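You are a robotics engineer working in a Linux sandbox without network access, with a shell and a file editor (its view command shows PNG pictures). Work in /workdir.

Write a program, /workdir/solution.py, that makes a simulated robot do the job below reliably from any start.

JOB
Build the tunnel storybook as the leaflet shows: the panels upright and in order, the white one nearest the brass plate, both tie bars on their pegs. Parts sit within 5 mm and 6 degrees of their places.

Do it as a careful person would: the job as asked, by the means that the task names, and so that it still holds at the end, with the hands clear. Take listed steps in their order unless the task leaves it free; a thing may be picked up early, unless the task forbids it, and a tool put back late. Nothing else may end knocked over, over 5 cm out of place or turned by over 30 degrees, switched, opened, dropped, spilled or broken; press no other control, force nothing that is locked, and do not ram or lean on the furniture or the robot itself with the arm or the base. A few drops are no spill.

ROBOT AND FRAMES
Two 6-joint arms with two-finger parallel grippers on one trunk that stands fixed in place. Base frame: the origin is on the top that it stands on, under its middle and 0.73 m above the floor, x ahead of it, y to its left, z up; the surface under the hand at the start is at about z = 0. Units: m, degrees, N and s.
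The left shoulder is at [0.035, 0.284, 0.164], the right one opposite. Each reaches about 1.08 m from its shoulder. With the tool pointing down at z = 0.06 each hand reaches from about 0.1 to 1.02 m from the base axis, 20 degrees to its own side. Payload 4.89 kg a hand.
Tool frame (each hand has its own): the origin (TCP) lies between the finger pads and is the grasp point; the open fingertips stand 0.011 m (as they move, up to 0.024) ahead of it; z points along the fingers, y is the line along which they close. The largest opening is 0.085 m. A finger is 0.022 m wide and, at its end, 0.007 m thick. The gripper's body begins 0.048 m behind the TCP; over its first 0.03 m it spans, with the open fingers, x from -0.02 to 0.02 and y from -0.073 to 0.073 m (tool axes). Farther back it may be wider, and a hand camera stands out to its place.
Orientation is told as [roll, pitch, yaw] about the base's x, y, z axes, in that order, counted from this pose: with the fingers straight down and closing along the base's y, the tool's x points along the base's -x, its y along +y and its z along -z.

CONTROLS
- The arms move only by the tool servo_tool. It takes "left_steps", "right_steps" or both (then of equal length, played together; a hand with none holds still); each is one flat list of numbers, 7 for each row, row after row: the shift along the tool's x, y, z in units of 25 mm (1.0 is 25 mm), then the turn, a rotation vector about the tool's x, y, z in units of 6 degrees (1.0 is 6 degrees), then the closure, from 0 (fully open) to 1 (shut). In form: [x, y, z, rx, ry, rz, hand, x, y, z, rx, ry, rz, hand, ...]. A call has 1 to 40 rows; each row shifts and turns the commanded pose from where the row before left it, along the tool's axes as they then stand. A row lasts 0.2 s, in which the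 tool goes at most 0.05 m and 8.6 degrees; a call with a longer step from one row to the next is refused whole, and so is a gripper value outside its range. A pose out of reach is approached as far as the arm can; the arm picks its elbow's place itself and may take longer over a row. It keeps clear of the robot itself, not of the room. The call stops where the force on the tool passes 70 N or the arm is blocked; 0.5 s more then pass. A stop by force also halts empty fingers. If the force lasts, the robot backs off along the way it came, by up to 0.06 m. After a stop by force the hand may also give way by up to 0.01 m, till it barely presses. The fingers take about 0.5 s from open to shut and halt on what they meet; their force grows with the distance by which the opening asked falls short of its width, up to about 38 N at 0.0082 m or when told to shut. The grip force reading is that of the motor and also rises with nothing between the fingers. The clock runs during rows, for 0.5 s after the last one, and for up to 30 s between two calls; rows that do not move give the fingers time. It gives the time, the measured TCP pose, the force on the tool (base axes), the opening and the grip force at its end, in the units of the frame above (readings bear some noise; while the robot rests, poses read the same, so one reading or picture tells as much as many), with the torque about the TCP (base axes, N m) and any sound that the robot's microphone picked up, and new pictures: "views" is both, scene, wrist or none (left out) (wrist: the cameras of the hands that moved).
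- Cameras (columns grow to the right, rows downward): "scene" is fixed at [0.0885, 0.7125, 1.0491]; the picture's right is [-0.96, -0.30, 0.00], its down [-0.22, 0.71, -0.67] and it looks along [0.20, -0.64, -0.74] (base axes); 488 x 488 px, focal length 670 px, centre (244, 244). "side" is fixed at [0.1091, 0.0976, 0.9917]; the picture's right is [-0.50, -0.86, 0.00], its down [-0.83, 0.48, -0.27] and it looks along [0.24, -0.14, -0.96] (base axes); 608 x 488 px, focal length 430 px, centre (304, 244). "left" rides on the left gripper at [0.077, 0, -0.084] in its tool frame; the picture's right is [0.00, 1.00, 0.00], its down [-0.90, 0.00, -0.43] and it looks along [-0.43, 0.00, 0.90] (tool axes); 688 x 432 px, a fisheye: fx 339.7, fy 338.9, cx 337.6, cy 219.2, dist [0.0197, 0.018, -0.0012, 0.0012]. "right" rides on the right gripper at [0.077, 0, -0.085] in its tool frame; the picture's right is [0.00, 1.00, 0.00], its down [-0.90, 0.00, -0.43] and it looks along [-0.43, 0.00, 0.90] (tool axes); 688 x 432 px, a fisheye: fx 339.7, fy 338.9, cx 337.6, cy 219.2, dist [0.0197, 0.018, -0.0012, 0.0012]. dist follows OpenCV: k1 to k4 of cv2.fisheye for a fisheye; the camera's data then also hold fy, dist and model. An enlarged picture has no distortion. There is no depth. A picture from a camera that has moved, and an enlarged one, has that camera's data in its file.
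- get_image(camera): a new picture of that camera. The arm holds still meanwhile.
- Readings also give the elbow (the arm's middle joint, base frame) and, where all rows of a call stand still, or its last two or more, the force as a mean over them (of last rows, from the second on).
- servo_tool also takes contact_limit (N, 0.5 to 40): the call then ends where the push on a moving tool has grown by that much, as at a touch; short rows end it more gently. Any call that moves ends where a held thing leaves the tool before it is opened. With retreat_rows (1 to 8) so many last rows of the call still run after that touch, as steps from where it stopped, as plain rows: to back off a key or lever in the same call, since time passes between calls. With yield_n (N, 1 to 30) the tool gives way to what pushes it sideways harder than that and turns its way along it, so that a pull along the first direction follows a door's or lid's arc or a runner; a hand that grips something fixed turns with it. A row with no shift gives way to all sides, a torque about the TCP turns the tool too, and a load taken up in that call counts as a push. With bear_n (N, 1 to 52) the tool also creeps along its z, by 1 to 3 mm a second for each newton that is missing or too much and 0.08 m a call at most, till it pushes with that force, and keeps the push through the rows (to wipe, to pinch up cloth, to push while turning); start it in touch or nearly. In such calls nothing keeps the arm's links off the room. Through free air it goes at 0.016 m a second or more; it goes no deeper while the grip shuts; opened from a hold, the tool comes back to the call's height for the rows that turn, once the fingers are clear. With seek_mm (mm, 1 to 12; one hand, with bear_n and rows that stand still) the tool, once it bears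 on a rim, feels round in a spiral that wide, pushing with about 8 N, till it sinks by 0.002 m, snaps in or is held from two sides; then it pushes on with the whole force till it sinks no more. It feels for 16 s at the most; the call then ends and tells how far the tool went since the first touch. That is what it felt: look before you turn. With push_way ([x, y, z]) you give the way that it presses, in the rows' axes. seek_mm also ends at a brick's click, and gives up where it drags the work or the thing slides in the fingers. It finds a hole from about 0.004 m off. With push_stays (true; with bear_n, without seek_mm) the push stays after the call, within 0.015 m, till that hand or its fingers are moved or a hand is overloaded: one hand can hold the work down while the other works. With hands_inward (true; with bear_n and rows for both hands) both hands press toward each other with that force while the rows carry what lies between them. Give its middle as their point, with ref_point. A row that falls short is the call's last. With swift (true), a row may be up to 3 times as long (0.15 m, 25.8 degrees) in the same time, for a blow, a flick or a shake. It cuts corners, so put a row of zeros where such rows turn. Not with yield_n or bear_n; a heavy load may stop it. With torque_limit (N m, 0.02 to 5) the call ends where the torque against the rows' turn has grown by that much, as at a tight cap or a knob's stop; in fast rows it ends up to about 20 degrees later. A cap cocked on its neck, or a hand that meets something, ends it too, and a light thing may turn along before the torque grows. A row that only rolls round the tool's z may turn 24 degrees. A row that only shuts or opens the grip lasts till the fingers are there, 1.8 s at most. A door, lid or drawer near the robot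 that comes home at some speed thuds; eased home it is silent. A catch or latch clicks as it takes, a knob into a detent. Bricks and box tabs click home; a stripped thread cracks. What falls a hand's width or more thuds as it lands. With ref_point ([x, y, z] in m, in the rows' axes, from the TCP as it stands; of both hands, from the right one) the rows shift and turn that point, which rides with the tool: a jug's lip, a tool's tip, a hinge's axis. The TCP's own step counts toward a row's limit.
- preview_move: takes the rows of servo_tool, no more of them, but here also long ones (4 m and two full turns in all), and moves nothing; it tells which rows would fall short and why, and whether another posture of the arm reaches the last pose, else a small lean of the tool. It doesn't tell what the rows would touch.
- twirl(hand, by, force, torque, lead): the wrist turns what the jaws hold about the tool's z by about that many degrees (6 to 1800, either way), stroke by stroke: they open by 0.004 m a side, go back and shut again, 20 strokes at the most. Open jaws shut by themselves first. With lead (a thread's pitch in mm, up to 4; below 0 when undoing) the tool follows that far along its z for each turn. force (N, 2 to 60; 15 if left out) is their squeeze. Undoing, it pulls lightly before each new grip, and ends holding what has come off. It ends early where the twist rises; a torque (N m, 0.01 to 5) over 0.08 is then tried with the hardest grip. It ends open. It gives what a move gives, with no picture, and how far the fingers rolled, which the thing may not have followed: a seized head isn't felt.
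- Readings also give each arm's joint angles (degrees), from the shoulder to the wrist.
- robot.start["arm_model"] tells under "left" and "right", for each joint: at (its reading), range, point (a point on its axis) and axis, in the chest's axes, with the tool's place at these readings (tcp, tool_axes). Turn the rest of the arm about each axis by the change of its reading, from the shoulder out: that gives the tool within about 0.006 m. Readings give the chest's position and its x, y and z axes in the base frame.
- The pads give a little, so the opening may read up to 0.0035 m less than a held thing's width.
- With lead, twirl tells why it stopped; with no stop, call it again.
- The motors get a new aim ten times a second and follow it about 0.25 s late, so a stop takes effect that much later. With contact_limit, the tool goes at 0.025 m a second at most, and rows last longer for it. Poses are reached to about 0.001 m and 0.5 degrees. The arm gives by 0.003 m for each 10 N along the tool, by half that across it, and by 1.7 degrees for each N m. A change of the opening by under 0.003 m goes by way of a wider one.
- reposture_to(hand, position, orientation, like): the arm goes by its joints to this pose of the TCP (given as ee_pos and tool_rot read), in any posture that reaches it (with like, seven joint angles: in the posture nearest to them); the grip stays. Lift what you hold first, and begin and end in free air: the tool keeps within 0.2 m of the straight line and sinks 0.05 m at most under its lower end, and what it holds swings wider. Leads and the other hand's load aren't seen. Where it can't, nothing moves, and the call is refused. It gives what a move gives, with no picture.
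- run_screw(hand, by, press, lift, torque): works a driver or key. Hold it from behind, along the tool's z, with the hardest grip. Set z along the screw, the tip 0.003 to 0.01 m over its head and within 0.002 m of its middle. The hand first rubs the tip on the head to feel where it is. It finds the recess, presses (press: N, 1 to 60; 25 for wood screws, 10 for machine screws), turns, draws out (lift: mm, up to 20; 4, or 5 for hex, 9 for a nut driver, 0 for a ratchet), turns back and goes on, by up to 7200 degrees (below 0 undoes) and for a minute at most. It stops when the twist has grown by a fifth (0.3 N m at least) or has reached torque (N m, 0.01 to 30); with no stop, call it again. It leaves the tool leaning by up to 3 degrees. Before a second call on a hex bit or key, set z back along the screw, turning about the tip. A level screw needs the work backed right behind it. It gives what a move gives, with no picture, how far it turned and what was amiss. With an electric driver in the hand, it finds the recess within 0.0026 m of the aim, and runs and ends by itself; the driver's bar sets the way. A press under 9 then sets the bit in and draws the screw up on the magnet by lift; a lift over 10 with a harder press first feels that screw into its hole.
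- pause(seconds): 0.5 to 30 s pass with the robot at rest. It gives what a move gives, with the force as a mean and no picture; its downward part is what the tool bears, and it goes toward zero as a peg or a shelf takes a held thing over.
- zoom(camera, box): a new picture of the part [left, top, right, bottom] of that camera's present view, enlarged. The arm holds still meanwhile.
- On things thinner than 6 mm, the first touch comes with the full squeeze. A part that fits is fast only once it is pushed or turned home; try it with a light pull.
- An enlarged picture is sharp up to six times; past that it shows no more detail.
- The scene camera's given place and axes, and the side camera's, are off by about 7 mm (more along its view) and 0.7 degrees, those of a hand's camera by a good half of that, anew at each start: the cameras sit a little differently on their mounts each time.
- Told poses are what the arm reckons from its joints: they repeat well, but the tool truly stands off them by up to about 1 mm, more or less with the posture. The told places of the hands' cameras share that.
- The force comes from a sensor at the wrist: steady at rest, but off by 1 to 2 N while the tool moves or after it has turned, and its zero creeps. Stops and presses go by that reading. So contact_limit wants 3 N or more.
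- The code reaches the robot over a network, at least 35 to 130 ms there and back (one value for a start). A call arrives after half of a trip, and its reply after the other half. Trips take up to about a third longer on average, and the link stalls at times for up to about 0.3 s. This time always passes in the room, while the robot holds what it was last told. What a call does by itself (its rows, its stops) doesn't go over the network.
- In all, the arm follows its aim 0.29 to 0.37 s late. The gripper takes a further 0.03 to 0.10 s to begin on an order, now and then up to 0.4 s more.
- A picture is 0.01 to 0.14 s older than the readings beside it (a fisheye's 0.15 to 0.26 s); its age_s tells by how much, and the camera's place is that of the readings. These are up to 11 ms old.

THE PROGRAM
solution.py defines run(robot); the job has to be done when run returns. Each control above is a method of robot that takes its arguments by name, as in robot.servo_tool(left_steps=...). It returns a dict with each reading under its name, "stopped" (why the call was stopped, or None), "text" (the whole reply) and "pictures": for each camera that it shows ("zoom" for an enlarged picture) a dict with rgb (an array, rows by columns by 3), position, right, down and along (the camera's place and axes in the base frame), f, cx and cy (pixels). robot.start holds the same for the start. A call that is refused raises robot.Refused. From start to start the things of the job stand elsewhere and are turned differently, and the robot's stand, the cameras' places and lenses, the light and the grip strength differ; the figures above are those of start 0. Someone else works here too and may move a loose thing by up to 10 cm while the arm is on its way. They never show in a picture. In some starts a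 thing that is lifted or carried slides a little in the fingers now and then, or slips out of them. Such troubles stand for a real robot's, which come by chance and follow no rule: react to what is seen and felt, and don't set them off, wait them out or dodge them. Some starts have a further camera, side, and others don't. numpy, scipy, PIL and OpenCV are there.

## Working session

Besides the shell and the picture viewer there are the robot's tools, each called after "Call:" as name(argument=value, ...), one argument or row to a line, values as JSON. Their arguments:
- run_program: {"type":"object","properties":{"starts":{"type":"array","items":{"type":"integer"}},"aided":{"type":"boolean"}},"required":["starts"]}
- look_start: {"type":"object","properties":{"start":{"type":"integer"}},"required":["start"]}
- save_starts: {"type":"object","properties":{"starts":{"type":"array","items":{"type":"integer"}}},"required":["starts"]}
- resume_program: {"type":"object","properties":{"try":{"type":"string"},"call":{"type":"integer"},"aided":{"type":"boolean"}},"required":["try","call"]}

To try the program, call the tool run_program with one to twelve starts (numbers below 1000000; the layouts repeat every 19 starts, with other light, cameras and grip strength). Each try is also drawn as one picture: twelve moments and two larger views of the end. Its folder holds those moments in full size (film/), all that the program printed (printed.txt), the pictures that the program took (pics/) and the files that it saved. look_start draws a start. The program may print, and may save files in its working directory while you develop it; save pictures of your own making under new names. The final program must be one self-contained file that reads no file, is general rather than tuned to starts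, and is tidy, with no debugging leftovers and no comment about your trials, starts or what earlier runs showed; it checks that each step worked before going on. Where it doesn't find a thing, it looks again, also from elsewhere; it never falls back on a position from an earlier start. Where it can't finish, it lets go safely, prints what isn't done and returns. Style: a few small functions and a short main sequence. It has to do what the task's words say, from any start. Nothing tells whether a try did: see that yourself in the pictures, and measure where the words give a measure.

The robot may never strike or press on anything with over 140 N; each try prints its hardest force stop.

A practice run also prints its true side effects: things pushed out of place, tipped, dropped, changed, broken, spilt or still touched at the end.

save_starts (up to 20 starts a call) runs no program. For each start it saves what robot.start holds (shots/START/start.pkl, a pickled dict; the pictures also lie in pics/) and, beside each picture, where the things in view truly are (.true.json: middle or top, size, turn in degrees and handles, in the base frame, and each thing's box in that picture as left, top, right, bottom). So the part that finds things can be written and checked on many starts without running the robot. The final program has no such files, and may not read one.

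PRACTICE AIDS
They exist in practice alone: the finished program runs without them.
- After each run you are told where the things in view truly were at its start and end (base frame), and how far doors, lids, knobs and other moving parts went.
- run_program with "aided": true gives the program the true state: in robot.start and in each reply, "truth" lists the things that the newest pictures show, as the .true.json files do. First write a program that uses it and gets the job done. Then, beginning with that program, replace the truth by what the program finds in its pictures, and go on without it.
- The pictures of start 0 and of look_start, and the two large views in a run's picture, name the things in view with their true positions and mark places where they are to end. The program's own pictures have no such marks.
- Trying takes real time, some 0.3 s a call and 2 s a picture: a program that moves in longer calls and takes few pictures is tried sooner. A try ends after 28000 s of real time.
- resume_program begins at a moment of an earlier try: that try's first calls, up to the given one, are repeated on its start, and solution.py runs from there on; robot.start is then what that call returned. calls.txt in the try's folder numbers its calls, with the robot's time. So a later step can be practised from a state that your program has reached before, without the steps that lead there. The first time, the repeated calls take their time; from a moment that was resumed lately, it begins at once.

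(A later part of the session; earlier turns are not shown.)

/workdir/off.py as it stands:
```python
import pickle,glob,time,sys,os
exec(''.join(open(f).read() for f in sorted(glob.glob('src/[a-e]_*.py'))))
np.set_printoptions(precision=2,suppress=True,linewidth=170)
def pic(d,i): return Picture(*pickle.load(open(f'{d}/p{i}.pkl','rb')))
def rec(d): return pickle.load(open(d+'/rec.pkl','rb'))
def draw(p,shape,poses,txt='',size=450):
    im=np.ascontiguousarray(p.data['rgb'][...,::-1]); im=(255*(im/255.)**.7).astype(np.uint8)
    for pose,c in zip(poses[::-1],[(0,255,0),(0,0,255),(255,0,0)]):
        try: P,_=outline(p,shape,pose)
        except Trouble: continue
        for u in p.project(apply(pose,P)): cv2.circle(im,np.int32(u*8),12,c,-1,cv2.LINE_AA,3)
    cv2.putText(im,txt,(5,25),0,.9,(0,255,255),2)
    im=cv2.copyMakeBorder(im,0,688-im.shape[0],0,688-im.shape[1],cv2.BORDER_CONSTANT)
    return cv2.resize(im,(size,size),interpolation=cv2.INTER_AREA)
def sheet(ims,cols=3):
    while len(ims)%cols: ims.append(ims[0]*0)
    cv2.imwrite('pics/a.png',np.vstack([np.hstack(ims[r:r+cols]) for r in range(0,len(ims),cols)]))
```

```bash
cd /workdir; cat src/a_head.py src/b_vision.py
```

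```text
"""Builds the tunnel storybook with the left arm, guided by its hand camera and its force sensor."""
import itertools
from collections import namedtuple

import cv2
import numpy as np
from numpy.linalg import inv, norm
from scipy.optimize import least_squares
from scipy.spatial.transform import Rotation

MM = 0.001


class Trouble(Exception):
    """A step did not work."""


# ---------------------------------------------------------------- poses (4 x 4 matrices; metres and degrees)

def shift(x=0.0, y=0.0, z=0.0):
    pose = np.eye(4)
    pose[:3, 3] = x, y, z
    return pose


def turn(x=0.0, y=0.0, z=0.0):
    pose = np.eye(4)
    pose[:3, :3] = cv2.Rodrigues(np.radians([x, y, z]))[0]
    return pose


def frame(position, axes):
    return shift(*position) @ turn(*turn_of(np.transpose(axes)))


def turn_of(pose):
    return Rotation.from_matrix(pose[:3, :3]).as_rotvec(degrees=True)


def nudge(six):
    """A small change of pose: a shift in mm and a turn in degrees."""
    return shift(*np.multiply(six[:3], MM)) @ turn(*six[3:])


def difference(pose, other):
    """The nudge that leads from one pose to the other."""
    change = inv(pose) @ other
    return np.r_[change[:3, 3] / MM, turn_of(change)]


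def apply(pose, points):
    return np.asarray(points) @ pose[:3, :3].T + pose[:3, 3]


def raised(pose, height):
    return shift(z=max(0, height - pose[2, 3])) @ pose


def tool_at(x, y, z, pitch=0.0, yaw=0.0):
    return shift(x, y, z) @ turn(z=yaw) @ turn(y=pitch) @ DOWN


DOWN = turn(y=180)


# ---------------------------------------------------------------- the kit and the hand
# A part's frame lies in the middle of its top, with x along it, y to its front and z up.
# A shape is a list of convex pieces, each given by its corners (written in mm).

def block(xs, ys, zs):
    return np.array(list(itertools.product(xs, ys, zs)), float) * MM


def pleat(x):
    corners = np.vstack([block((x - 6.6, x + 6.6), [2.4], (-94, -6)), block((x - 4, x + 4), [2.4], [0]),
                         block((x - 2.9, x + 2.9), [11.6], (-94, -6)), block((x - 1.6, x + 1.6), [10.6], [0])])
    return np.clip(corners, [-71 * MM, -1, -1], [71 * MM, 1, 1])


def ring(x, radius, z):
    return np.array([[x + radius * np.cos(a), radius * np.sin(a), z] for a in np.arange(10) * np.pi / 5]) * MM


def peg(x):
    return np.vstack([ring(x, 2.5, 0), ring(x, 2.5, 9), ring(x, 1, 14)])


def fingers(opening):
    """The fingers' shape in the tool's frame, at an opening in mm."""
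    gap, back = opening / 2, 13 * (opening / 85) ** 3
    sections = [(11.5, gap, gap + 8, 12, 24), (11.5, gap, gap + 14, -20, 12), (20, gap + 2.5, gap + 27, -35, -20),
                (20, gap + 2.5, gap / 2 + 48, -50, -35), (20, gap / 2 + 5, gap / 4 + 64, -80, -50)]
    return [block((-x, x), (side * inner, side * outer), (root - back, tip - back))
            for side in (-1, 1) for x, inner, outer, root, tip in sections]


WRIST = [block((-45, 45), (-45, 45), (-160, -80)), block((45, 105), (-45, 45), (-130, -72))]
PLINTH_TOP = [block((-78, 78), (-78, 78), [0])]
SLOTS = [block((-71.35, 71.35), (y - 2.47, y + 2.47), [0]) for y in (-63.25, 63.25)]
BRASS_PLATE = block(range(-71, -64, 2), range(-25, 26, 5), [0])

# In mm: the size; how high the top is where the part is laid out; where the fingertips go (y, z); the opening of the
# fingers as they come and as they let go; how far the part goes in; how much higher the hand may stop with it home.
Kind = namedtuple('Kind', 'shape length width height top grip opening release entry slack', defaults=[None] * 5)
PLINTH = Kind(PLINTH_TOP + SLOTS, 156, 156, 26, top=32)
SIDE = Kind([block((-71, 71), (-2.4, 2.4), (-112, 0)), block((-69.5, 69.5), (-1.4, 1.4), (-114, -112)),
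             *map(pleat, (-67, *range(-51, 52, 17), 67)), peg(-65), peg(65)],
            142, 14, 114, top=119, grip=(4.6, -26), opening=38, release=26, entry=20, slack=4)
PANEL = Kind([np.vstack([block((-55.5, 55.5), (-1.15, 1.15), (-92, 0)), block((-59.3, 59.3), (-1.15, 1.15), (-87, -5))]),
              block((-55.5, 55.5), (-1.15, 1.15), [0])],
             118, 2.3, 92, top=97, grip=(0, -22), opening=22, release=6, entry=94, slack=26)
BAR = Kind([block((-74, 74), (-7, 7), (-10, 0)), block((-74, 74), (-7, 7), [0]),
            ring(-63.25, 3.3, 0), ring(63.25, 3.3, 0)],
           148, 14, 10, top=10, grip=(0, -8.5), opening=28, release=22, entry=14, slack=3.5)
LEAFLET = [block((-280, 280), (-100, 0), (0, 300))]  # from the middle of its foot, along its sloping face
LEAFLET_SLOPE = 27

LEAFLET_ORDER = ['orange', 'red', 'blue', 'pink', 'teal', 'yellow', 'green', 'white']  # back to front

# Each paint's hue as (log red/green, log blue/green), less that of the table.
HUES = {'orange': (0.4, -0.58), 'red': (0.83, 0.16), 'blue': (-0.36, 0.8), 'pink': (0.44, 0.5),
        'teal': (-0.78, 0.2), 'yellow': (0.0, -0.75), 'green': (-0.7, -0.19), 'white': (-0.1, 0.19),
        'black': (-0.16, 0.32)}


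class Part:
    """A part of the kit: `place` is where it belongs in the plinth's frame, `pose` where it was last seen."""

    def __init__(self, name, kind, colour, place=None):
        self.name, self.kind, self.colour, self.place = name, kind, colour, place
        self.pose, self.guesses, self.built = None, [], False


def leaflet_parts():
    """The parts in the order of the leaflet's steps. The plinth's x points away from its brass plate."""
    return ([Part(name + ' side', SIDE, 'black', nudge([0, y, 94, 0, 0, yaw]))
             for name, y, yaw in (('left', 63.25, 180), ('right', -63.25, 0))]
            + [Part(colour + ' panel', PANEL, colour, nudge([59.5 - 17 * groove, 0, 92, 0, 0, 90]))
               for groove, colour in enumerate(LEAFLET_ORDER)]
            + [Part(name + ' tie bar', BAR, 'brown', nudge([x, 0, 104, 0, 0, 90]))
               for name, x in (('back', 65), ('front', -65))])




# ---------------------------------------------------------------- pictures

def sample(image, pixels):
    """The image's values at an array of pixel positions."""
    at = pixels.reshape(len(pixels), -1, 2).astype(np.float32)
    values = cv2.remap(image, at, None, cv2.INTER_LINEAR, borderMode=cv2.BORDER_REPLICATE)
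    return values.reshape(pixels.shape[:-1] + image.shape[2:])


def span(reach, step):
    return np.arange(-reach, reach + step / 2, step)


def ramp(value, zero, one):
    return np.clip((value - zero) / (one - zero), 0, 1)


def told_pose(data):
    return frame(data['position'], [data['right'], data['down'], data['along']])


def project(data, camera, points):
    """The pixels at which a camera with this lens data and this pose sees the points."""
    local = apply(inv(camera), points)
    scale = 1 / np.maximum(local[..., 2:], MM)
    if data.get('model') == 'fisheye':
        radius = np.maximum(norm(local[..., :2], axis=-1, keepdims=True), 1e-9)
        angle = np.arctan2(radius, local[..., 2:])
        scale = angle * np.polyval([*data['dist'][::-1], 1], angle ** 2) / radius
    return local[..., :2] * scale * [data['f'], data.get('fy', data['f'])] + [data['cx'] - 0.5, data['cy'] - 0.5]


def hidden(viewpoint, points, things):
    """Which points lie behind a piece of these (shape, pose) pairs."""
    behind = np.zeros(points.shape[:-1], bool)
    for shape, pose in things:
        origin = apply(inv(pose), viewpoint)
        slopes = np.float32(1 / np.moveaxis(apply(inv(pose), points) - origin + 1e-12, -1, 0))
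        for piece in shape:
            ends = np.float32([piece.min(axis=0), piece.max(axis=0)] - origin)
            first, second = (np.einsum('i,i...->i...', end, slopes) for end in ends)
            enter, leave = np.minimum(first, second).max(axis=0), np.maximum(first, second).min(axis=0)
            behind |= (enter < leave) & (enter > 0) & (enter < 0.995)
    return behind


def hue_and_light(rgb):
    logs = np.log(cv2.GaussianBlur(np.float32(rgb), (0, 0), 0.7) + 8)
    return logs[..., ::2] - logs[..., 1:2], logs.mean(axis=2)


class Picture:
    """A picture with its camera's pose and what stands in its view; hue and light are relative to the table's."""

    def __init__(self, data, camera, table_hue, things):
        self.data, self.camera, self.things = data, camera, things
        hue, light = hue_and_light(data['rgb'])
        self.hue = hue - np.float32(table_hue)
        self.light = light - np.average(light, weights=(self.likeness('table') + 0.001) * np.exp(2 * light))
        self.tone = np.dstack([self.hue, 0.6 * self.light])

    def project(self, points):
        return project(self.data, self.camera, points)

    def shows(self, points):
        pixels = self.project(points)
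        inside = np.all((pixels > 3) & (pixels < np.array(self.light.shape[::-1]) - 4), axis=-1)
        return inside & ~hidden(self.camera[:3, 3], points, self.things)

    def likeness(self, colour):
        """For each pixel, from 0 to 1, how much it looks like that colour."""
        strength = norm(self.hue, axis=2)
        if colour == 'table':
            return ramp(strength, 0.2, 0.1)
        if colour == 'brown':
            redness = self.hue @ np.float32([0.85, 0.53])
            return ramp(redness, 0.02, 0.07) * ramp(redness, 0.3, 0.2) * ramp(strength, 0.45, 0.3)
        paint = np.float32(HUES[colour])
        along = self.hue @ paint / (paint @ paint)
        aside = self.hue @ np.float32([-paint[1], paint[0]]) / norm(paint)
        alike = ramp(along, 0.1, 0.6) * np.exp(-(aside / (0.05 + 0.15 * strength)) ** 2)
        if colour == 'white':
            alike *= ramp(self.light, -0.7, -0.3) * ramp(along, 2.2, 1.6)
        if colour == 'black':
            alike *= ramp(self.light, 0.1, -0.25) * ramp(along, 1.7, 1.3)
        return alike


# ---------------------------------------------------------------- finding things in a plan of the table

CELL = 2 * MM
PLAN = np.stack(np.meshgrid(np.arange(-0.04, 0.76, CELL), np.arange(-0.72, 0.44, CELL), [0.0], indexing='ij'),
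                axis=-1)[:, :, 0]


def plan_view(pictures, colour, height):
    """Where the pictures agree that something of this colour lies at this height."""
    points = PLAN + [0, 0, height]
    total, count = 0, 0
    for picture in pictures:
        shown = picture.shows(points)
        total = total + shown * np.log(sample(picture.likeness(colour), picture.project(points)) + 0.1)
        count = count + shown
    return np.float32((np.exp(total / np.maximum(count, 1)) - 0.1) * np.minimum(count / min(2, len(pictures)), 1))


def patch_mean(plan, length, width, yaw):
    """The plan's mean over a turned rectangle (sizes in mm) around each cell."""
    reach = int(np.hypot(length / 2, width / 2) * MM / CELL) + 2
    x, y = np.mgrid[-reach:reach + 1, -reach:reach + 1] * CELL / MM
    cos, sin = np.cos(np.radians(yaw)), np.sin(np.radians(yaw))
    kernel = (ramp(abs(x * cos + y * sin), length / 2 + 1, length / 2 - 1)
              * ramp(abs(y * cos - x * sin), width / 2 + 1, width / 2 - 1))
    return cv2.filter2D(plan, -1, np.float32(kernel / kernel.sum()), borderType=cv2.BORDER_CONSTANT)


def find_patches(plan, allowed, length, width):
    """The poses of the three rectangles that stand out most in the allowed part of the plan, best first."""
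    score, heading = np.zeros_like(plan), np.zeros_like(plan)
    share = length * width / ((length + 24) * (width + 24))
    for yaw in range(0, 180, 3):
        inner, outer = patch_mean(plan, length, width, yaw), patch_mean(plan, length + 24, width + 24, yaw)
        contrast = allowed * (inner - outer) / (1 - share)
        heading[contrast > score] = yaw
        score = np.maximum(score, contrast)
    poses = []
    while len(poses) < 3 and score.max() > 0.1:
        cell = np.unravel_index(score.argmax(), score.shape)
        poses.append(shift(*PLAN[cell]) @ turn(z=heading[cell]))
        local = apply(inv(poses[-1]), PLAN)[..., :2] / MM
        score[np.all(abs(local) < [length * 0.8, width / 2 + 14], axis=-1)] = 0
    return poses


# ---------------------------------------------------------------- fitting a shape's outline to a picture

def outline(picture, shape, pose):
    """Points on the shape's visible outline and marks, in its frame, and their outward directions in the picture."""
    rows, covered = [], np.zeros(picture.light.shape, np.uint8)
    for piece in shape:
        pixels = picture.project(apply(pose, piece))
        hull = cv2.convexHull(np.float32(pixels), returnPoints=False)[:, 0]
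        solid = np.ptp(piece[:, 2]) > 0
        if solid:
            cv2.fillConvexPoly(covered, np.int32(np.clip(pixels[hull], -1e5, 1e5) * 16), 1, shift=4)
        for a, b in zip(hull, np.roll(hull, -1)):
            (right, down), length = pixels[b] - pixels[a], norm(pixels[b] - pixels[a])
            rows += [[*point, down / length, -right / length, solid]
                     for point in np.linspace(piece[a], piece[b], int(1.6 * np.sqrt(length)))[1:-1]]
    points, normals, solid = np.split(np.reshape(rows, (-1, 6)), [3, 5], axis=1)
    outside = picture.project(apply(pose, points)) + 2.5 * normals
    keep = picture.shows(apply(pose, points)) & (sample(covered, outside) * solid[:, 0] == 0)
    if keep.sum() < 15:
        raise Trouble('the camera has no view of it')
    return points[keep], normals[keep]


def nearest_edges(picture, pixels, normals, reach):
    """The clearest edge within `reach` pixels across each outline point, and a weight for its contrast."""
    steps = np.arange(-reach - 1, reach + 1.1, 0.25)
    lines = pixels[:, None] + normals[:, None] * steps[:, None]
    tangents = normals[:, None, ::-1] * [1, -1]
    profile = np.mean([sample(picture.tone, lines + tangents * k) for k in (-1.5, 0, 1.5)], axis=0)
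    contrast = norm(profile[:, 8:] - profile[:, :-8], axis=2)
    best = (contrast * (1 - 0.3 * (steps[4:-4] / reach) ** 2)).argmax(axis=1)
    weights = ramp(contrast[np.arange(len(best)), best], 0.02, 0.08)
    return pixels + normals * steps[4:-4][best, None], weights


def rough_fit(picture, shape, pose, colour, ranges, steps):
    """Searches ever more finely for the pose with the colour inside its outline and contrast across it."""
    points, normals = outline(picture, shape, pose)
    layers = np.float32(np.dstack([picture.tone, picture.likeness(colour)]))
    pixels_per_mm = picture.data['f'] * MM / norm(apply(pose, points) - picture.camera[:3, 3], axis=1, keepdims=True)

    def score(nudges, margin):
        poses = np.array([pose @ nudge(six) for six in nudges])
        pixels = picture.project(points @ poses[:, :3, :3].transpose(0, 2, 1) + poses[:, None, :3, 3])
        change = sample(layers, pixels - margin * normals) - sample(layers, pixels + margin * normals)
        return (ramp(norm(change[..., :3], axis=2), 0.03, 0.25) + change[..., 3]).mean(axis=1) / 2

    nudges = np.array(list(itertools.product(*map(span, ranges, steps))))
    around = np.array(list(itertools.product(*map(span, np.minimum(ranges, steps), steps))))
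    for scale in (1, 0.5, 0.25):
        margin = np.maximum(2, scale * pixels_per_mm)
        scores = np.concatenate([score(some, margin) for some in np.array_split(nudges, len(nudges) // 1000 + 1)])
        order = np.argsort(0.002 * norm(nudges, axis=1) - scores)
        best, nudges = nudges[order[0]], np.unique(np.vstack(nudges[order[:30], None] + around * scale / 2), axis=0)
    return pose @ nudge(best), scores[order[0]]


def fine_fit(picture, shape, pose, leeway):
    """The pose that lays the outline on the picture's edges, and the share of the outline that has an edge."""
    six = np.zeros(6)
    for reach in (7, 4, 2.5):
        points, normals = outline(picture, shape, pose @ nudge(six * leeway))

        def place(values):
            return picture.project(apply(pose @ nudge(values * leeway), points))

        def misses(values):
            return ((place(values) - edges) * normals).sum(axis=1)

        edges, weights = nearest_edges(picture, place(six), normals, reach)
        six = least_squares(lambda values: np.r_[weights * np.tanh(misses(values) * 3 / reach), values], six).x
    return pose @ nudge(six * leeway), np.mean(weights * (abs(misses(six)) < 1.2))
```

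```bash
cd /workdir; cat src/c_arm.py src/d_job.py
```

```text
# ---------------------------------------------------------------- the arm and its camera

class Arm:
    """Moves one arm. Rows are relative, so `pose` keeps track of the pose that was last commanded."""

    def __init__(self, robot, name):
        self.robot, self.name, self.reply, self.closure = robot, name, robot.start, 0.0
        self.root = np.add(robot.start['arm_model'][name]['point'][0], robot.start['chest position'])
        self.pose = self.measured()

    def measured(self):
        roll, pitch, yaw = self.reply[self.name + '_tool_rot']
        return shift(*self.reply[self.name + '_ee_pos']) @ turn(z=yaw) @ turn(y=pitch) @ turn(x=roll) @ DOWN

    def opening(self):
        return self.reply[self.name + '_gripper_width'] / MM

    def holds(self):
        return self.closure == 1 and self.opening() > 1

    def posture(self, pose):
        """The first joint's angle, how far the arm stretches and how far the last joint turns."""
        wrist, offset = apply(pose, [0, 0, -0.242]) - self.root, np.copysign(0.134, self.root[1])
        bearing = np.arctan2(wrist[1], wrist[0]) + np.arcsin(np.clip(offset / norm(wrist[:2]), -1, 1))
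        across = np.array([-np.sin(bearing), np.cos(bearing), 0])
        link = np.cross(pose[:3, 2], across)
        link /= norm(link)
        twist = np.arccos(np.clip(-pose[:3, 0] @ link, -1, 1))
        return np.degrees(bearing), norm(wrist - 0.1 * link + offset * across), np.degrees(twist)

    def numbers(self, pose):
        """Position, lean and yaw, with the yaw counted so that no path crosses the last joint's stop."""
        axis = np.cross([0, 0, -1], pose[:3, 2])
        lean = axis * np.degrees(np.arctan2(norm(axis), -pose[2, 2])) / max(norm(axis), 1e-9)
        yaw, bearing = turn_of(turn(*-lean) @ pose @ DOWN)[2], self.posture(pose)[0]
        return np.r_[pose[:3, 3], lean[:2], (yaw - bearing + 180) % 360 - 180 + bearing]

    def path(self, goals, step, swing):
        poses = [self.pose]
        for goal in goals:
            a, b = self.numbers(poses[-1]), self.numbers(goal)
            count = int(max(norm(b[:3] - a[:3]) / step, norm(b[3:] - a[3:]) / swing)) + 1
            poses += [shift(*q[:3]) @ turn(*q[3:5]) @ turn(z=q[5]) @ DOWN for q in np.linspace(a, b, count + 1)[1:]]
        return poses

    def rows(self, poses):
        rows = [[*difference(a, b) / [25, 25, 25, 6, 6, 6], self.closure] for a, b in zip(poses, poses[1:])]
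        return {self.name + '_steps': np.ravel(rows).tolist()}

    def reaches(self, *goals):
        if any(stretch > 0.805 or twist > 168 for _, stretch, twist in map(self.posture, goals)):
            return False
        return 'every row is in reach' in self.robot.preview_move(**self.rows(self.path(goals, 0.15, 30)))['text']

    def play(self, poses, **options):
        """Goes through the poses; returns why the arm stopped early, or None."""
        self.reply = self.robot.servo_tool(**self.rows(poses), **options)
        self.pose = self.measured() if self.reply['stopped'] else poses[-1]
        return self.reply['stopped']

    def move(self, *goals, opening=None, step=0.04):
        if opening is not None:
            self.closure = 1 - opening / 85
        poses = self.path([*goals, goals[-1], goals[-1]], step, 7.5)
        for first in range(0, len(poses) - 1, 40):
            if self.play(poses[first:first + 41]):
                raise Trouble(self.reply['stopped'])
        miss = difference(self.pose, self.measured())
        self.pose = self.pose @ nudge(miss * (1 if norm(miss) > 2.5 else 0.25))

    def touch(self, goal, force):
        """Goes slowly to the goal; returns whether something stopped the hand on the way."""
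        return bool(self.play(self.path([goal], 0.01, 3), contact_limit=force))

    def feel_round(self):
        """Bears down lightly and circles until what the hand holds sinks in; returns whether it did."""
        height = self.measured()[2, 3]
        self.play([self.pose] * 3, bear_n=10, seek_mm=5, push_way=(-self.pose[2, :3]).tolist())
        self.pose = self.measured()
        return self.pose[2, 3] < height - 3 * MM

    def open_to(self, opening):
        self.move(self.pose, opening=opening)


class Eye:
    """The hand's camera; `fix` corrects its told pose."""

    def __init__(self, robot, arm):
        self.robot, self.arm, self.lens = robot, arm, robot.start['pictures'][arm.name]
        self.mount = inv(arm.pose) @ told_pose(self.lens)
        self.fix, self.table_hue = np.eye(4), None

    def develop(self, data, things):
        if self.table_hue is None:
            table = project(data, told_pose(data), PLAN[100:280:3, 200:460:3])
            self.table_hue = np.median(sample(hue_and_light(data['rgb'])[0], table), axis=(0, 1))
        tool = told_pose(data) @ inv(self.mount)
        return Picture(data, told_pose(data) @ self.fix, self.table_hue,
                       [(fingers(self.arm.opening() - 3), tool), *things])

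    def tool_in(self, picture):
        return picture.camera @ inv(self.mount @ self.fix)

    def wide(self):
        return self.develop(self.robot.get_image(camera=self.arm.name)['pictures'][self.arm.name], [])

    def close_up(self, points, things=()):
        pixels = project(self.lens, self.arm.pose @ self.mount @ self.fix, points)
        box = np.clip([pixels.min(axis=0) - 35, pixels.max(axis=0) + 35], 0, self.lens['rgb'].shape[1::-1])
        reply = self.robot.zoom(camera=self.arm.name, box=box.astype(int).ravel().tolist())
        return self.develop(reply['pictures']['zoom'], things)

    def aimed_at(self, point, distance, pitch, yaw):
        """The tool's pose from which the camera sees the point just above the fingertips."""
        return tool_at(*point, pitch, yaw) @ shift(*-apply(self.mount, [0, -0.15 * distance, distance]))


# ---------------------------------------------------------------- finding the plinth and the parts

OVERVIEWS = [(0.44, 0.15, 0.40, 15), (0.30, 0.02, 0.36, 5), (0.34, -0.12, 0.36, 28), (0.30, -0.25, 0.32, 10),
             (0.48, -0.12, 0.33, 15)]  # x, y, z, pitch
CLEAR_HEIGHT = 0.165  # what is carried passes over the book and the racks at this height


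class Job:
    """The arm, its camera and what is known of the table."""

    def __init__(self, robot):
        self.arm, self.other_arm = Arm(robot, 'left'), Arm(robot, 'right')
        self.eye = Eye(robot, self.arm)
        self.plinth, self.parts = Part('plinth', PLINTH, 'brown'), leaflet_parts()
        self.leaflet, self.pictures = None, []

    def goal(self, part):
        return self.plinth.pose @ part.place

    def around(self, part):
        """The (shape, pose) pairs of all known things but this part."""
        return [(LEAFLET, self.leaflet)] + [(other.kind.shape, other.pose) for other in [self.plinth, *self.parts]
                                            if other is not part and other.pose is not None]


def make_room(job):
    job.arm.move(raised(job.arm.pose, 0.40), tool_at(*OVERVIEWS[0]))
    job.other_arm.move(raised(job.other_arm.pose, 0.42), tool_at(0.42, -0.22, 0.6), tool_at(0.18, -0.115, 0.69, 0, 20))


def overview(job, yaw=0):
    pictures = []
    job.arm.open_to(85)
    for view in OVERVIEWS:
        if job.arm.reaches(tool_at(*view) @ turn(z=yaw)):
            job.arm.move(tool_at(*view) @ turn(z=yaw))
            pictures.append(job.eye.wide())
    return pictures


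def footprint(part, margin):
    local = apply(inv(part.pose), PLAN)[..., :2] / MM
    return np.all(abs(local) < np.divide([part.kind.length, part.kind.width], 2) + margin, axis=-1)


def candidates(job, part, pictures):
    """Where the overview suggests that the part is, likeliest first, with its front toward the robot."""
    kind, height = part.kind, (part.kind.top - min(part.kind.height / 5, 5)) * MM
    allowed = np.ones(PLAN.shape[:2], bool)
    if part is not job.plinth:
        aside, ahead, _ = np.moveaxis(apply(inv(job.leaflet), PLAN), -1, 0)
        allowed = footprint(job.plinth, 330) & ~footprint(job.plinth, 12) & ((ahead > 0.01) | (abs(aside) > 0.24 - ahead))
        for other in job.parts:
            if other is not part and other.pose is not None and (other.colour == part.colour or kind is BAR):
                allowed &= ~footprint(other, 12 if other.colour == part.colour else 25)
    poses = find_patches(plan_view(pictures, part.colour, height), allowed, kind.length, max(kind.width, 4))
    return [raised(pose, kind.top * MM) for pose in poses]


def fit_plinth(picture, pose):
    pose, _ = rough_fit(picture, PLINTH_TOP, pose, 'brown', [15, 15, 0, 0, 0, 4], [1.5, 1.5, 1, 1, 1, 1])
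    pose = max((pose @ turn(z=yaw) for yaw in (0, 90, 180, 270)),
               key=lambda turned: sample(picture.light, picture.project(apply(turned, BRASS_PLATE))).mean())
    pose, _ = rough_fit(picture, PLINTH.shape, pose, 'brown', [6, 6, 9, 0, 0, 1], [1.5, 1.5, 3, 1, 1, 1])
    return fine_fit(picture, PLINTH.shape, pose, [5, 5, 5, 2, 2, 2])


def calibrate(job, guess):
    """Fits the camera's mounting error and the plinth's pose to views of the plinth from several sides."""
    eye, sights = job.eye, []
    for pitch, yaw, aside in ((25, 0, 50), (20, 80, 40), (0, 80, -40), (0, 0, -50), (0, 0, 50), (0, -90, 50),
                              (0, -90, -50), (25, -90, -40)):
        job.arm.move(eye.aimed_at(guess[:3, 3], 0.27, pitch, yaw) @ shift(y=aside * MM))
        picture = eye.close_up(apply(guess, PLINTH_TOP[0]))
        pose, share = fit_plinth(picture, guess)
        if share > 0.5:
            sights.append((picture.camera, inv(picture.camera) @ pose))
            guess = shift(*pose[:2, 3], guess[2, 3]) @ turn(z=turn_of(pose)[2])

    def unpack(values):
        return nudge(values[:6]), guess @ nudge([*values[6:9], 0, 0, values[9]])

    def misses(values):
        fix, plinth = unpack(values)
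        seen = [difference(plinth, camera @ fix @ pose) / [0.3, 0.3, 0.4, 0.25, 0.25, 0.1] for camera, pose in sights]
        return np.r_[np.ravel(seen), values / [4, 4, 4, 0.4, 0.4, 0.4, 20, 20, 1, 5]]

    if len(sights) >= 6:
        eye.fix, job.plinth.pose = unpack(least_squares(misses, np.zeros(10), loss='soft_l1').x)


def find_leaflet(job, pictures):
    """The leaflet's foot is the long straight edge behind the plinth at which the table's colour ends."""
    table = plan_view(pictures, 'table', 0)
    offset = PLAN - job.plinth.pose[:3, 3]
    behind = (offset[..., 0] > 0.1) & (abs(offset[..., 1]) < 0.25)
    feet = find_patches(np.roll(table, 2, axis=0) - np.roll(table, -2, axis=0), behind, 420, 6)
    return feet[0] @ turn(x=LEAFLET_SLOPE) if feet else None


def find_parts(job, pictures):
    job.pictures = pictures
    loose = [part for part in job.parts if not part.built]
    for part in loose:
        part.pose = None
    for part in loose:
        part.guesses = candidates(job, part, pictures)
        part.pose = part.guesses[0] if part.guesses else None


def survey(job):
    """Finds the plinth, the leaflet and the parts, looking again with the hand turned if need be."""
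    for yaw in (0, 45, -45):
        pictures = overview(job, yaw)
        for guess in candidates(job, job.plinth, pictures)[:1]:
            calibrate(job, guess)
        for picture in pictures:
            picture.camera = told_pose(picture.data) @ job.eye.fix
        if job.plinth.pose is not None:
            job.leaflet = find_leaflet(job, pictures)
        if job.leaflet is not None:
            return find_parts(job, pictures)
    raise Trouble('the plinth and the leaflet were not found')


def free_spot(job, bar):
    """A pose for the bar on the bare table, with room all round it."""
    free = ramp(plan_view(job.pictures, 'table', 0), 0.2, 0.5)
    for arm, distance in ((job.arm, 0.26), (job.other_arm, 0.12)):
        free *= norm(PLAN[..., :2] - arm.root[:2], axis=-1) > distance
    for other in [job.plinth, *job.parts]:
        if other is not bar and other.pose is not None:
            free *= ~footprint(other, 5 if other.kind is BAR else 35)
    room = np.array([2 * patch_mean(free, BAR.length + 12, BAR.width + 44, yaw)
                     + patch_mean(free, BAR.length + 40, BAR.width + 80, yaw) for yaw in range(0, 180, 15)])
    best, *cell = np.unravel_index(np.argmax(room - 0.1 * norm(PLAN - [0.2, 0, 0], axis=-1)), room.shape)
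    return shift(*PLAN[tuple(cell)][:2], BAR.top * MM) @ turn(z=15 * best)
```

```bash
cd /workdir; cat src/e_build.py src/f_main.py src/y_test.py; cat mk.sh ev.sh sh.sh
```

```text
# ---------------------------------------------------------------- choosing a grip

def grips(arm, kind, pose):
    """The tool's poses in a part's frame by which it may be held, each with its awkwardness, plainest first."""
    options, heading = [], arm.numbers(arm.pose)[5]
    for x, lean, yaw in itertools.product(span(51, 17), span(24, 8), (0, 180)):
        if abs(x) < kind.length / 2 - 22:
            tips = nudge([x, kind.grip[0], kind.grip[1] + 0.19 * abs(lean), 0, lean, 0])
            grip = tips @ nudge([0, 0, 24, 0, 0, yaw]) @ DOWN
            options.append((abs(x) / 17 + abs(lean) / 10 + abs(arm.numbers(pose @ grip)[5] - heading) / 400, grip))
    return sorted(options, key=lambda option: option[0])


def filled(shape):
    """Points that fill the shape's pieces, at most 8 mm apart."""
    return np.vstack([block(*(np.linspace(low, high, int((high - low) / 8) + 2)
                              for low, high in zip(piece.min(axis=0) / MM, piece.max(axis=0) / MM)))
                      for piece in shape])


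def meets(points, things, margin):
    """Whether any point lies in or under one of these (shape, pose) pairs."""
    for shape, pose in things:
        local, corners = apply(inv(pose), points), np.vstack(shape)
        if np.any(np.all(local < corners.max(axis=0) + margin, axis=1)
                  & np.all(local[:, :2] > corners.min(axis=0)[:2] - margin, axis=1)):
            return True
    return False


def carried(kind, pose):
    return raised(pose, CLEAR_HEIGHT + max(kind.height, 40) * MM)


def drawn_clear(job, kind, pose):
    """A pose just above this one from which the part can rise without catching on an arm's base."""
    pose = shift(z=8 * MM) @ pose
    for arm in (job.arm, job.other_arm):
        away = min(apply(pose, block(span(kind.length / 2, 4), [0], [0]))[:, :2] - arm.root[:2], key=norm)
        if kind is BAR and norm(away) < 0.125:
            pose = shift(*away * (0.125 / norm(away) - 1)) @ pose
    return pose


def choose_grip(job, part, goal):
    """The plainest grip that leaves room round the hand and lets the arm reach all the way."""
    kind, hand = part.kind, filled(fingers(part.kind.opening) + WRIST)
    way = [carried(kind, part.pose), part.pose, carried(kind, drawn_clear(job, kind, part.pose)),
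           carried(kind, goal), goal]
    options = itertools.product(grips(job.arm, kind, part.pose), (10, 5, 2, -1))
    for (_, grip), room in sorted(options, key=lambda option: option[0][0] - option[1] / 4):
        if (not meets(apply(part.pose @ grip, hand), job.around(part), room * MM)
                and job.arm.reaches(*(pose @ grip for pose in way))):
            return grip
    raise Trouble(f'the hand cannot get at the {part.name}')


# ---------------------------------------------------------------- looking at one part

def level(pose):
    return shift(*pose[:3, 3]) @ turn(z=np.degrees(np.arctan2(pose[1, 0], pose[0, 0])))


def recognise(picture, part, pose):
    """The part's pose in a picture that shows it standing near this pose, or None."""
    shape, roll = part.kind.shape, 0 if part.kind is BAR else 3
    pose, score = rough_fit(picture, shape, pose, part.colour, [18, 14, 0, roll, 0, 6], [3, 1, 1, 3, 1, 1])
    pose, share = fine_fit(picture, shape, pose, [3, 3, 0.1, roll / 3, 0, 2])
    top = picture.project(apply(pose, block(span(48, 4), [0], [0])))
    colours = LEAFLET_ORDER if part.kind is PANEL else [part.colour]
    colour = max(colours, key=lambda name: sample(picture.likeness(name), top).mean())
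    return pose if colour == part.colour and score + share > 1.2 else None


def inspect(job, part, pose):
    """The part's pose from one or two close looks at where it should be, or None."""
    aim = level(pose) @ shift(y=0.035 if part.kind is PANEL else 0)  # a panel is seen a little from its front
    views = (raised(aim @ turn(*turn_of(grip)) @ shift(-0.02, 0, -0.135), CLEAR_HEIGHT + 0.02)
             for _, grip in grips(job.arm, part.kind, aim))
    for view in itertools.islice(filter(job.arm.reaches, views), 2):
        job.arm.move(view, opening=85)
        seen = recognise(job.eye.close_up(apply(pose, np.vstack(part.kind.shape)), job.around(part)), part, level(pose))
        if seen is not None:
            return seen
    return None


def guesses(job, part):
    """Where the part was last seen or left, then where new overviews suggest that it is."""
    if part.pose is not None:
        yield part.pose
    for yaw in (0, 90):
        find_parts(job, overview(job, yaw))
        yield from part.guesses


def locate(job, part):
    for guess in guesses(job, part):
        pose = inspect(job, part, guess)
        if pose is not None:
            return pose
    raise Trouble(f'the {part.name} was not found')


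def held_pose(job, part, expected):
    """The held part's pose in the tool's frame, for it may have slid between the pads."""
    kind = part.kind
    if kind is PANEL:  # seen edge-on it cannot be measured, but its grooves guide it
        return expected
    job.arm.move(job.arm.pose @ expected @ shift(x=np.copysign(0.03, expected[0, 0])) @ inv(expected))
    picture = job.eye.close_up(apply(job.arm.pose @ expected, np.vstack(kind.shape)))
    start = job.eye.tool_in(picture) @ expected
    pose, score = rough_fit(picture, kind.shape, start, part.colour,
                            [6, 1.5, -kind.grip[1], 0, 0, 0], [1.5, 0.75, 2, 1, 1, 1])
    pose, share = fine_fit(picture, kind.shape, pose, [2, 0.5, 2, 0.2, 0.2, 0.3])
    if score < 0.4 or share < 0.5:
        raise Trouble('it does not sit squarely in the fingers')
    return expected @ nudge(difference(start, pose) * [1, 0, 1, 0, 0, 0])


# ---------------------------------------------------------------- moving one part

def pick(job, part, grip):
    arm, kind, tool = job.arm, part.kind, part.pose @ grip
    arm.move(raised(tool, arm.pose[2, 3] - 0.02), raised(tool, CLEAR_HEIGHT), opening=kind.opening)
    arm.touch(tool, 6)
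    if arm.measured()[2, 3] > tool[2, 3] + 3 * MM:
        raise Trouble('the fingers met something on their way')
    arm.open_to(0)
    if abs(arm.opening() - kind.width) > 1.2:
        arm.open_to(max(kind.opening, arm.opening() + 5))
        raise Trouble('the fingers did not close on it')
    clear = drawn_clear(job, kind, part.pose)
    arm.move(clear @ grip, carried(kind, clear) @ grip, step=0.025)


def lower(arm, kind, seat):
    """Lowers the held part until it bears; returns whether the tool has come down to the seat."""
    if not arm.touch(shift(z=seat[2, 3] - 10 * MM - arm.pose[2, 3]) @ arm.pose, 7):
        raise Trouble('nothing bears it at its place')
    if not arm.holds():
        raise Trouble('it slipped out of the fingers')
    return arm.measured()[2, 3] < seat[2, 3] + kind.slack * MM


def put(job, part, grip, goal):
    arm, kind, above = job.arm, part.kind, carried(part.kind, goal)
    for _ in range(1 if kind is PANEL else 3):
        arm.move(above @ grip)
        part.pose, held = goal, held_pose(job, part, inv(grip))
        seat = goal @ inv(held)
        arm.move(above @ inv(held), shift(z=(kind.entry + 22) * MM) @ seat)
        if lower(arm, kind, seat) or (kind is not PANEL and arm.feel_round() and lower(arm, kind, seat)):
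            return arm.open_to(kind.release)
        arm.move(raised(arm.pose, (above @ grip)[2, 3]), step=0.02)
    raise Trouble('it does not go in')


def put_back(job, part, grip, origin):
    """Sets the held part down where it came from, to be gripped afresh."""
    arm, above = job.arm, carried(part.kind, drawn_clear(job, part.kind, origin)) @ grip
    arm.move(raised(arm.pose, above[2, 3]), above, step=0.025)
    arm.touch(shift(z=-above[2, 3]) @ above, 6)
    if part.kind is not BAR:
        arm.feel_round()
    arm.open_to(part.kind.release)
    part.pose = shift(*(above @ inv(grip) - origin)[:2, 3]) @ origin


def sits(pose, goal):
    miss = min((difference(goal, pose @ turn(z=yaw)) for yaw in (0, 180)), key=norm)
    return norm(miss[:3]) < 4 and norm(miss[3:]) < 3


def bring(job, part, goal):
    """Looks at the part and moves it, over again until it is seen to sit at the goal."""
    for attempt in itertools.count():
        origin = part.pose = locate(job, part)
        if sits(origin, goal):
            return
        if attempt == 5:
            raise Trouble(f'five tries did not bring the {part.name} to its place')
        grip = choose_grip(job, part, goal)
        try:
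            pick(job, part, grip)
            put(job, part, grip, goal)
        except Trouble as trouble:
            print(f'{part.name}: {trouble}')
            if job.arm.holds():
                put_back(job, part, grip, origin)
        job.arm.move(raised(job.arm.pose, CLEAR_HEIGHT + 0.025), step=0.02)


def set_bars_aside(job):
    """Moves a bar to a free spot if the finished book would stand in the hand's way."""
    book = [(part.kind.shape, job.goal(part)) for part in job.parts]
    for bar in job.parts:
        if bar.kind is BAR and bar.pose is not None:
            if meets(apply(bar.pose @ DOWN, filled(fingers(BAR.opening))), book, 12 * MM):
                bring(job, bar, free_spot(job, bar))


# ---------------------------------------------------------------- the job

def let_go(arm):
    """Sets down whatever the hand still holds and lifts the hand clear."""
    if arm.holds():
        arm.touch(shift(z=-arm.pose[2, 3]) @ arm.pose, 5)
        arm.open_to(arm.opening() + 6)
    arm.move(raised(arm.pose, 0.32))


def run(robot):
    job = Job(robot)
    try:
        try:
            make_room(job)
            survey(job)
            set_bars_aside(job)
            for part in job.parts:
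                bring(job, part, job.goal(part))
                part.built = True
        finally:
            let_go(job.arm)
    except (Trouble, robot.Refused) as trouble:
        print('Stopped:', trouble)
    missing = [part.name for part in job.parts if not part.built]
    print('Not in place: ' + ', '.join(missing) if missing else 'The storybook is built.')
_run0=run
def run(robot):
    _run0(robot)
    if not all(p.built for p in D.job.parts): LOG('TROUBLE',pic_id(D.job.eye.wide()))
    verdict(D.job)
cd /workdir; if [ "$1" = final ]; then cat src/[a-x]_*.py > solution.py; else cat src/[a-z]_*.py > solution.py; fi; python -c "import solution"
for d in runs/$1*; do echo "== $d $(grep -h VERD $d/o.txt | cut -c1-20) seek $(grep -c SEEK $d/o.txt) $(grep END $d/o.txt)"; sh sh.sh $d | grep "MOVED\|STOP\|SOUND\| ! \|None\|rror$2" | cut -c1-${3:-600}; done
# compact log
sed -n '/calib/,$p' $1/o.txt | sed 's/  */ /g; s/99999[0-9]*//g; s/00000[0-9]*//g; s/; the commanded pose is now the measured one//g; s/\[ /[/g; s/ \]/]/g; s/\. / /g; s/\.\]/]/g' | awk '/ cand/{sub(/\].*/,"]"); sub(/ cand/,""); printf "%s;",$0; next} /^#|END|TROUB/{printf "\n"} / rough/{printf " r%s",$4; next} / fine/{printf " f%s",$3; next} {printf "%s |",$0}'; echo
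```

```bash
cd /workdir; cat src/z_debug.py; cat y_resume.txt; cat show.py; sh sh.sh runs/024_start33 | grep -i yellow | cut -c1-1500; sed -n 165,190p runs/024_start33/calls.txt | cut -c1-200; ls runs/024_start33 runs/024_start33/film
```

```text
# ---- development only
import pickle, time, traceback
np.set_printoptions(precision=1, suppress=True, linewidth=200)
class D: f=None; truth={}; pics=[]; rec=[]; t=0; job=None; n=0
def LOG(*a): print(*a, file=D.f, flush=True)
def note(r):
    D.t=r.get('t',D.t); by={}
    for t in r.get('truth') or []:
        if 'centre' in t and any(w in t['name'] for w in('painted','pleated','tie bar','plinth','slotted','storybook')): by.setdefault(t['name'],[]).append(t)
    for n,ts in by.items():
        old=D.truth.get(n,[]); k=2 if any(w in n for w in('pleated','tie bar','slotted')) else 1
        if len(ts)<k:
            old=[o for o in old if norm(np.subtract(o['centre'],ts[0]['centre']))>0.004]
            old.sort(key=lambda o:-norm(np.subtract(o['centre'],ts[0]['centre']))); ts=ts+old[:1]
        if len(D.truth.get(n,[]))==k and D.job and D.job.arm.closure<1:
            for t in ts:
                if min(norm(np.subtract(o['centre'],t['centre'])) for o in D.truth[n])>0.008: LOG('  MOVED',D.n,n,[o['centre'] for o in D.truth[n]],'->',t['centre'],t['yaw'],t.get('tilt'))
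        if 'slotted' in n and D.job and len(D.truth.get(n,[]))==2:
            for t in ts:
                dd=min((np.subtract(t['centre'],o['centre']) for o in D.truth[n]),key=norm)
                if norm(dd)>0.004: LOG('  RACK',D.n,dd[:2]/MM)
        D.truth[n]=ts
class Spy:
    def __init__(s,r): s.r=r; s.start=r.start; s.Refused=r.Refused; note(r.start)
    def __getattr__(s,n):
        def call(**k):
            r=getattr(s.r,n)(**k); D.n+=1; note(r)
            for p in (r.get('pictures') or {}).values(): p['call']=D.n; p['truth']=r.get('truth')
            if r.get('stopped') and 'changed by as much' not in r['stopped'] and 'it sank' not in r['stopped']: LOG('   STOP',D.n,r['stopped'])
            for l in r['text'].split('\n'):
                if any(w in l for w in('sound','heard','thud','click')): LOG('   SOUND',D.n,l[:200])
            return r
        return call
def true_of(part,pose):
    key={id(SIDE):'pleated',id(BAR):'tie bar',id(PLINTH):'plinth'}.get(id(part.kind),part.colour+' painted')
    ts=[t for n,v in D.truth.items() if key in n for t in v]
    if not ts or pose is None: return None
    c=apply(pose,np.array({id(SIDE):[0,4.55,-50],id(BAR):[0,0,-5],id(PLINTH):[0,0,-13]}.get(id(part.kind),[0,0,-46]))*MM)
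    t=min(ts,key=lambda t:norm(c-t['centre'])); yaw=np.degrees(np.arctan2(pose[1,0],pose[0,0]))
    return np.r_[(c-t['centre'])@pose[:3,:3]/MM,(yaw-t['yaw']+45)%90-45,t['tilt']]
def wrap(name,after):
    f=globals()[name]
    def g(*a,**k):
        try: r=f(*a,**k)
        except Trouble as e: LOG('  !',D.n,name,e); raise
        after(r,*a); return r
    globals()[name]=g
def pic_id(p):
    if not hasattr(p,'i'):
        p.i=p.data['call']; pickle.dump((p.data,p.camera,D.job.eye.table_hue,p.things),open('p%d.pkl'%p.i,'wb'))
    return p.i
def _rough(r,p,shape,pose,col,*trials): D.rec.append(('rough',pic_id(p),shape,pose,col,trials,r)); LOG('     rough',pic_id(p),col,'%.2f'%r[1],difference(pose,r[0]))
def _fine(r,p,shape,pose,lee): D.rec.append(('fine',pic_id(p),shape,pose,lee,r)); LOG('     fine ',pic_id(p),'%.2f'%r[1],difference(pose,r[0]))
def _cand(r,job,part,pics): D.rec.append(('cand',[pic_id(p) for p in pics])); LOG('  cand',part.name,*[true_of(part,p) for p in r])
wrap('rough_fit',_rough); wrap('fine_fit',_fine); wrap('candidates',_cand)
wrap('calibrate',lambda r,job,g:LOG(' calib',difference(np.eye(4),job.eye.fix),true_of(job.plinth,job.plinth.pose),'hue %.2f %.2f'%tuple(job.eye.table_hue)))
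wrap('choose_grip',lambda r,job,part,goal:LOG('  grip',np.r_[apply(r,[0,0,.024])[0]/MM,np.degrees(np.arcsin(r[0,2])),np.sign(r[0,0])]))
wrap('inspect',lambda r,job,part,*a:LOG('  seen',D.n,true_of(part,r)))
wrap('held_pose',lambda r,job,part,e:LOG('  held',D.n,difference(e,r)[[0,2,4]],'err',true_of(part,job.arm.measured()@r)))
_touch=Arm.touch
def touch(s,g,f):
    r=_touch(s,g,f); (r or s.closure==1) and LOG('  touch',int(r),'%.1f'%((s.measured()-g)[2,3]/MM)); return r
Arm.touch=touch
_play=Arm.play
def play(s,p,**k):
    r=_play(s,p,**k)
    if s.closure==1 and D.part:
        e=true_of(D.part,s.measured()@inv(D.grip))
        if e is not None and norm(e-D.e)>3.2: LOG('  SLID',D.n,-e,'w',s.opening(),'z %.3f'%s.pose[2,3]); D.e=e
    if 'seek_mm' in k: LOG('  SEEK',s.reply['text'].split('first touch')[-1][:30])
    return r
Arm.play=play; D.part=None
_pick=pick
def pick(job,part,grip): D.part,D.grip,D.e=part,grip,np.zeros(5); return _pick(job,part,grip)
_bring=bring
def bring(job,part,goal): LOG('#',D.n,part.name); return _bring(job,part,goal)
wrap('pick',lambda *a:0); wrap('put',lambda *a:0)
def verdict(job):
    if not D.truth: return
    P=D.truth['dark wooden plinth'][0]; P=shift(*P['centre'][:2],.032); bad=[]; worst=0
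    for part in job.parts:
        e=true_of(part,P@part.place); worst=max(worst,norm(e[:3]))
        if norm(e[:3])>3.5 or max(abs(e[3:]))>3: bad.append((part.name,e))
    LOG('VERDICT','BAD' if bad else 'OK','%.1f'%worst,bad)
#MORE
_Job=Job
def Job(robot): D.job=_Job(robot); return D.job
_run=run
def run(robot):
    D.f=open('o.txt','w'); t0=time.time()
    try: _run(Spy(robot))
    except Exception: LOG(traceback.format_exc()); raise
    finally:
        LOG('END calls',D.n,'t',D.t,'real %d'%(time.time()-t0),'cpu %d'%time.process_time())
        if D.job: pickle.dump((D.rec,D.job.eye.fix,D.job.plinth.pose,D.truth,D.job.eye.mount),open('rec.pkl','wb'))
def resumed(robot):
    robot.start['arm_model']={'left':{'point':[[0.06,0.42,0]]},'right':{'point':[[0.06,-0.42,0]]}}
    robot.start['pictures']=robot.get_image(camera='left')['pictures']
    return Job(robot)
def run(robot):
    job=resumed(robot); arm=job.arm
    def tr(): t=D.truth['teal painted panel'][0]; return t['centre'],t['yaw'],t['tilt']
    def bear(n,k=5): arm.play([arm.pose]*k,bear_n=n); arm.pose=arm.measured(); return '%.1f'%(arm.pose[2,3]/MM),arm.reply['left_contact_force']
    for beta,off in ((35,0),(0,0),(35,.012)):
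        c,yaw,_=tr(); P=shift(*c)@turn(z=yaw+90)
        tool=P@shift(off,.044,-.008)@turn(y=beta)@shift(-.011*(beta>0),0,.0225)@turn(z=180)@DOWN
        arm.move(raised(tool,.1),opening=44); arm.touch(tool,4); LOG('beta',beta,off,bear(2,3))
        for w in np.arange(37,20,-3.2):
            arm.open_to(w); LOG('  ','%.1f %.1f'%(w,arm.opening()),arm.reply['left_grasp_force'],arm.reply['left_contact_force'])
            if arm.reply['left_grasp_force']>4: break
        low=arm.pose; arm.play(arm.path([shift(z=.03)@low],.01,5)); LOG(arm.opening(),tr(),pic_id(job.eye.wide()))
        arm.touch(low,4); arm.open_to(44); arm.move(raised(arm.pose,.1))
from off import *
# show.py run_start:ids ...
ims=[]
for a in sys.argv[1:]:
    d,ids=a.split(':'); d='runs/'+d.replace('_','_start'); R=rec(d)[0]
    for i in map(int,ids.split(',')):
        rs=[r for r in R if r[1]==i]; p=pic(d,i)
        ims.append(draw(p,rs[-1][2],[rs[0][3],rs[-1][-1][0]],f'{d[5:]}:{i}') if rs else draw(p,None,[],f'{d[5:]}:{i}'))
sheet(ims,min(3,len(ims)))
 calib [5 -0.1 2.8 0.1 0.3 0] [1.1 -0.4 0.4 0.1 0] hue 0.17 -0.31 | left side [-1 4.7 0 -1 3]; right side [0.8 5.7 0 1 3]; orange panel [0.2 -1 0 1 0]; red panel [0.7 -2.1 0 -1 0]; blue panel [0.2 -1 0 1 0]; pink panel [-3.4 -2.5 0 -1 0]; teal panel [-2 -0.3 0 1 0]; yellow panel [5.9 -0.9 0 -1 0]; green panel [2.1 -0.7 0 1 0]; white panel [-1.1 -0.8 0 -1 0]; back tie bar [0 -0 0 0 0]; front tie bar [1 -0.1 0 0 0];
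# 168 yellow panel | r0.73 f0.92 seen 171 [0.2 -1.8 -0 0 2] | grip [0 0 -1] | RACK 176 [0 1] | RACK 177 [53 236] | held 177 [0 0 0] err [-0.4 -0.2 -0.8 0.1 1] | RACK 178 [0 0] | RACK 179 [4 -1] | touch 1 114.5 | RACK 180 [-3 0] | ! 180 put it does not go in | RACK 181 [-55 -236] | RACK 182 [0 0] | touch 1 98.7 | RACK 183 [1 5] | SEEK : [0.0018, 0.0055, -0.0001] |ch | r0.74 f0.88 seen 188 [-0.5 -1 0 -0.3 2] | grip [0 0 -1] | RACK 193 [0 -1] | RACK 194 [51 232] | held 194 [0 0 0] err [0.2 -0.8 -0.9 0.2 1] | RACK 195 [1 0] | touch 1 114.5 | RACK 197 [-3 0] | ! 197 put it does not go in | RACK 198 [-52 -232] | RACK 199 [-1 0] | touch 1 98.7 | RACK 200 [1 7] | SEEK : [0.003, 0.0051, -0.0001] |che | r0.73 f0.90 seen 205 [0.3 -1.8 -0 -0.3 2] | grip [0 0 -1] | SLID 209 [1.1 0.1 -0.3 0.3 -3] w 2.0 z 0.099 | RACK 210 [-1 1] | RACK 211 [52 226] | held 211 [0 0 0] err [-1 -1 -0 0 0] | RACK 212 [0 0] | touch 1 115.1 | RACK 214 [-3 1] | ! 214 put it does not go in | RACK 215 [-52 -226] | RACK 216 [-1 1] | touch 1 99.1 | RACK 217 [1 6] | SEEK : [0.0023, 0.0047, -0.0001] |ch | r0.73 f0.89 seen 222 [-0.4 -1.3 0 -0.3 2] | grip [0 0 -1] | RACK 227 [-1 0] | RACK 228 [49 219] | held 228 [0 0 0] err [0.1 -0.5 -0.4 -0.1 0] | RACK 229 [2 0] | touch 1 115.1 | RACK 231 [-4 1] | ! 231 put it does not go in | RACK 232 [-50 -220] | RACK 233 [0 0] | touch 1 99.2 | RACK 234 [1 6] | SEEK : [0.0023, 0.0049, -0.0001] |ch | r0.72 f0.87 seen 239 [-0 -1.6 0 -0.1 2] | grip [0 0 -1] | RACK 244 [0 1] | RACK 245 [46
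TROUBLE 258 |VERDICT BAD 275.9 [('yellow panel', array([226 , -44.5, 27 , -10 , 2])), ('green panel', array([-235 , -57.5, 27 , 10 , 0])), ('white panel', array([205 , 80.5, 27 , -10 , 2])), ('back tie bar', array([-91., -228., 126., -3., 0])), ('front tie bar', array([-91., -98., 126., -3., 0]))] |
165 303.4 s servo_tool
166 303.5 s preview_move
167 305.2 s servo_tool
168 305.3 s zoom
169 306.0 s preview_move
170 308.6 s servo_tool
171 308.6 s zoom
172 309.4 s preview_move
173 311.4 s servo_tool
174 314.8 s servo_tool
175 316.3 s servo_tool
176 319.1 s servo_tool
177 321.7 s servo_tool
178 323.3 s servo_tool
179 324.9 s servo_tool
180 326.4 s servo_tool
181 330.0 s servo_tool
182 337.5 s servo_tool
183 354.9 s servo_tool
184 357.1 s servo_tool
185 359.2 s servo_tool
186 359.3 s preview_move
187 360.8 s servo_tool
188 360.9 s zoom
189 361.5 s preview_move
190 363.4 s servo_tool
runs/024_start33:
calls.txt
film
film.png
o.txt
p104.pkl
p107.pkl
p12.pkl
p120.pkl
p123.pkl
p136.pkl
p139.pkl
p15.pkl
p152.pkl
p155.pkl
p168.pkl
p171.pkl
p18.pkl
p188.pkl
p20.pkl
p205.pkl
p22.pkl
p222.pkl
p239.pkl
p24.pkl
p256.pkl
p258.pkl
p26.pkl
p28.pkl
p30.pkl
p32.pkl
p34.pkl
p37.pkl
p45.pkl
p52.pkl
p55.pkl
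p6.pkl
p63.pkl
p70.pkl
p73.pkl
p81.pkl
p88.pkl
p9.pkl
p91.pkl
pics
printed.txt
rec.pkl
solution.py

runs/024_start33/film:
00_0s.png
01_27s.png
02_75s.png
03_105s.png
04_125s.png
05_160s.png
06_197s.png
07_247s.png
08_293s.png
09_374s.png
10_459s.png
11_570s.png
```

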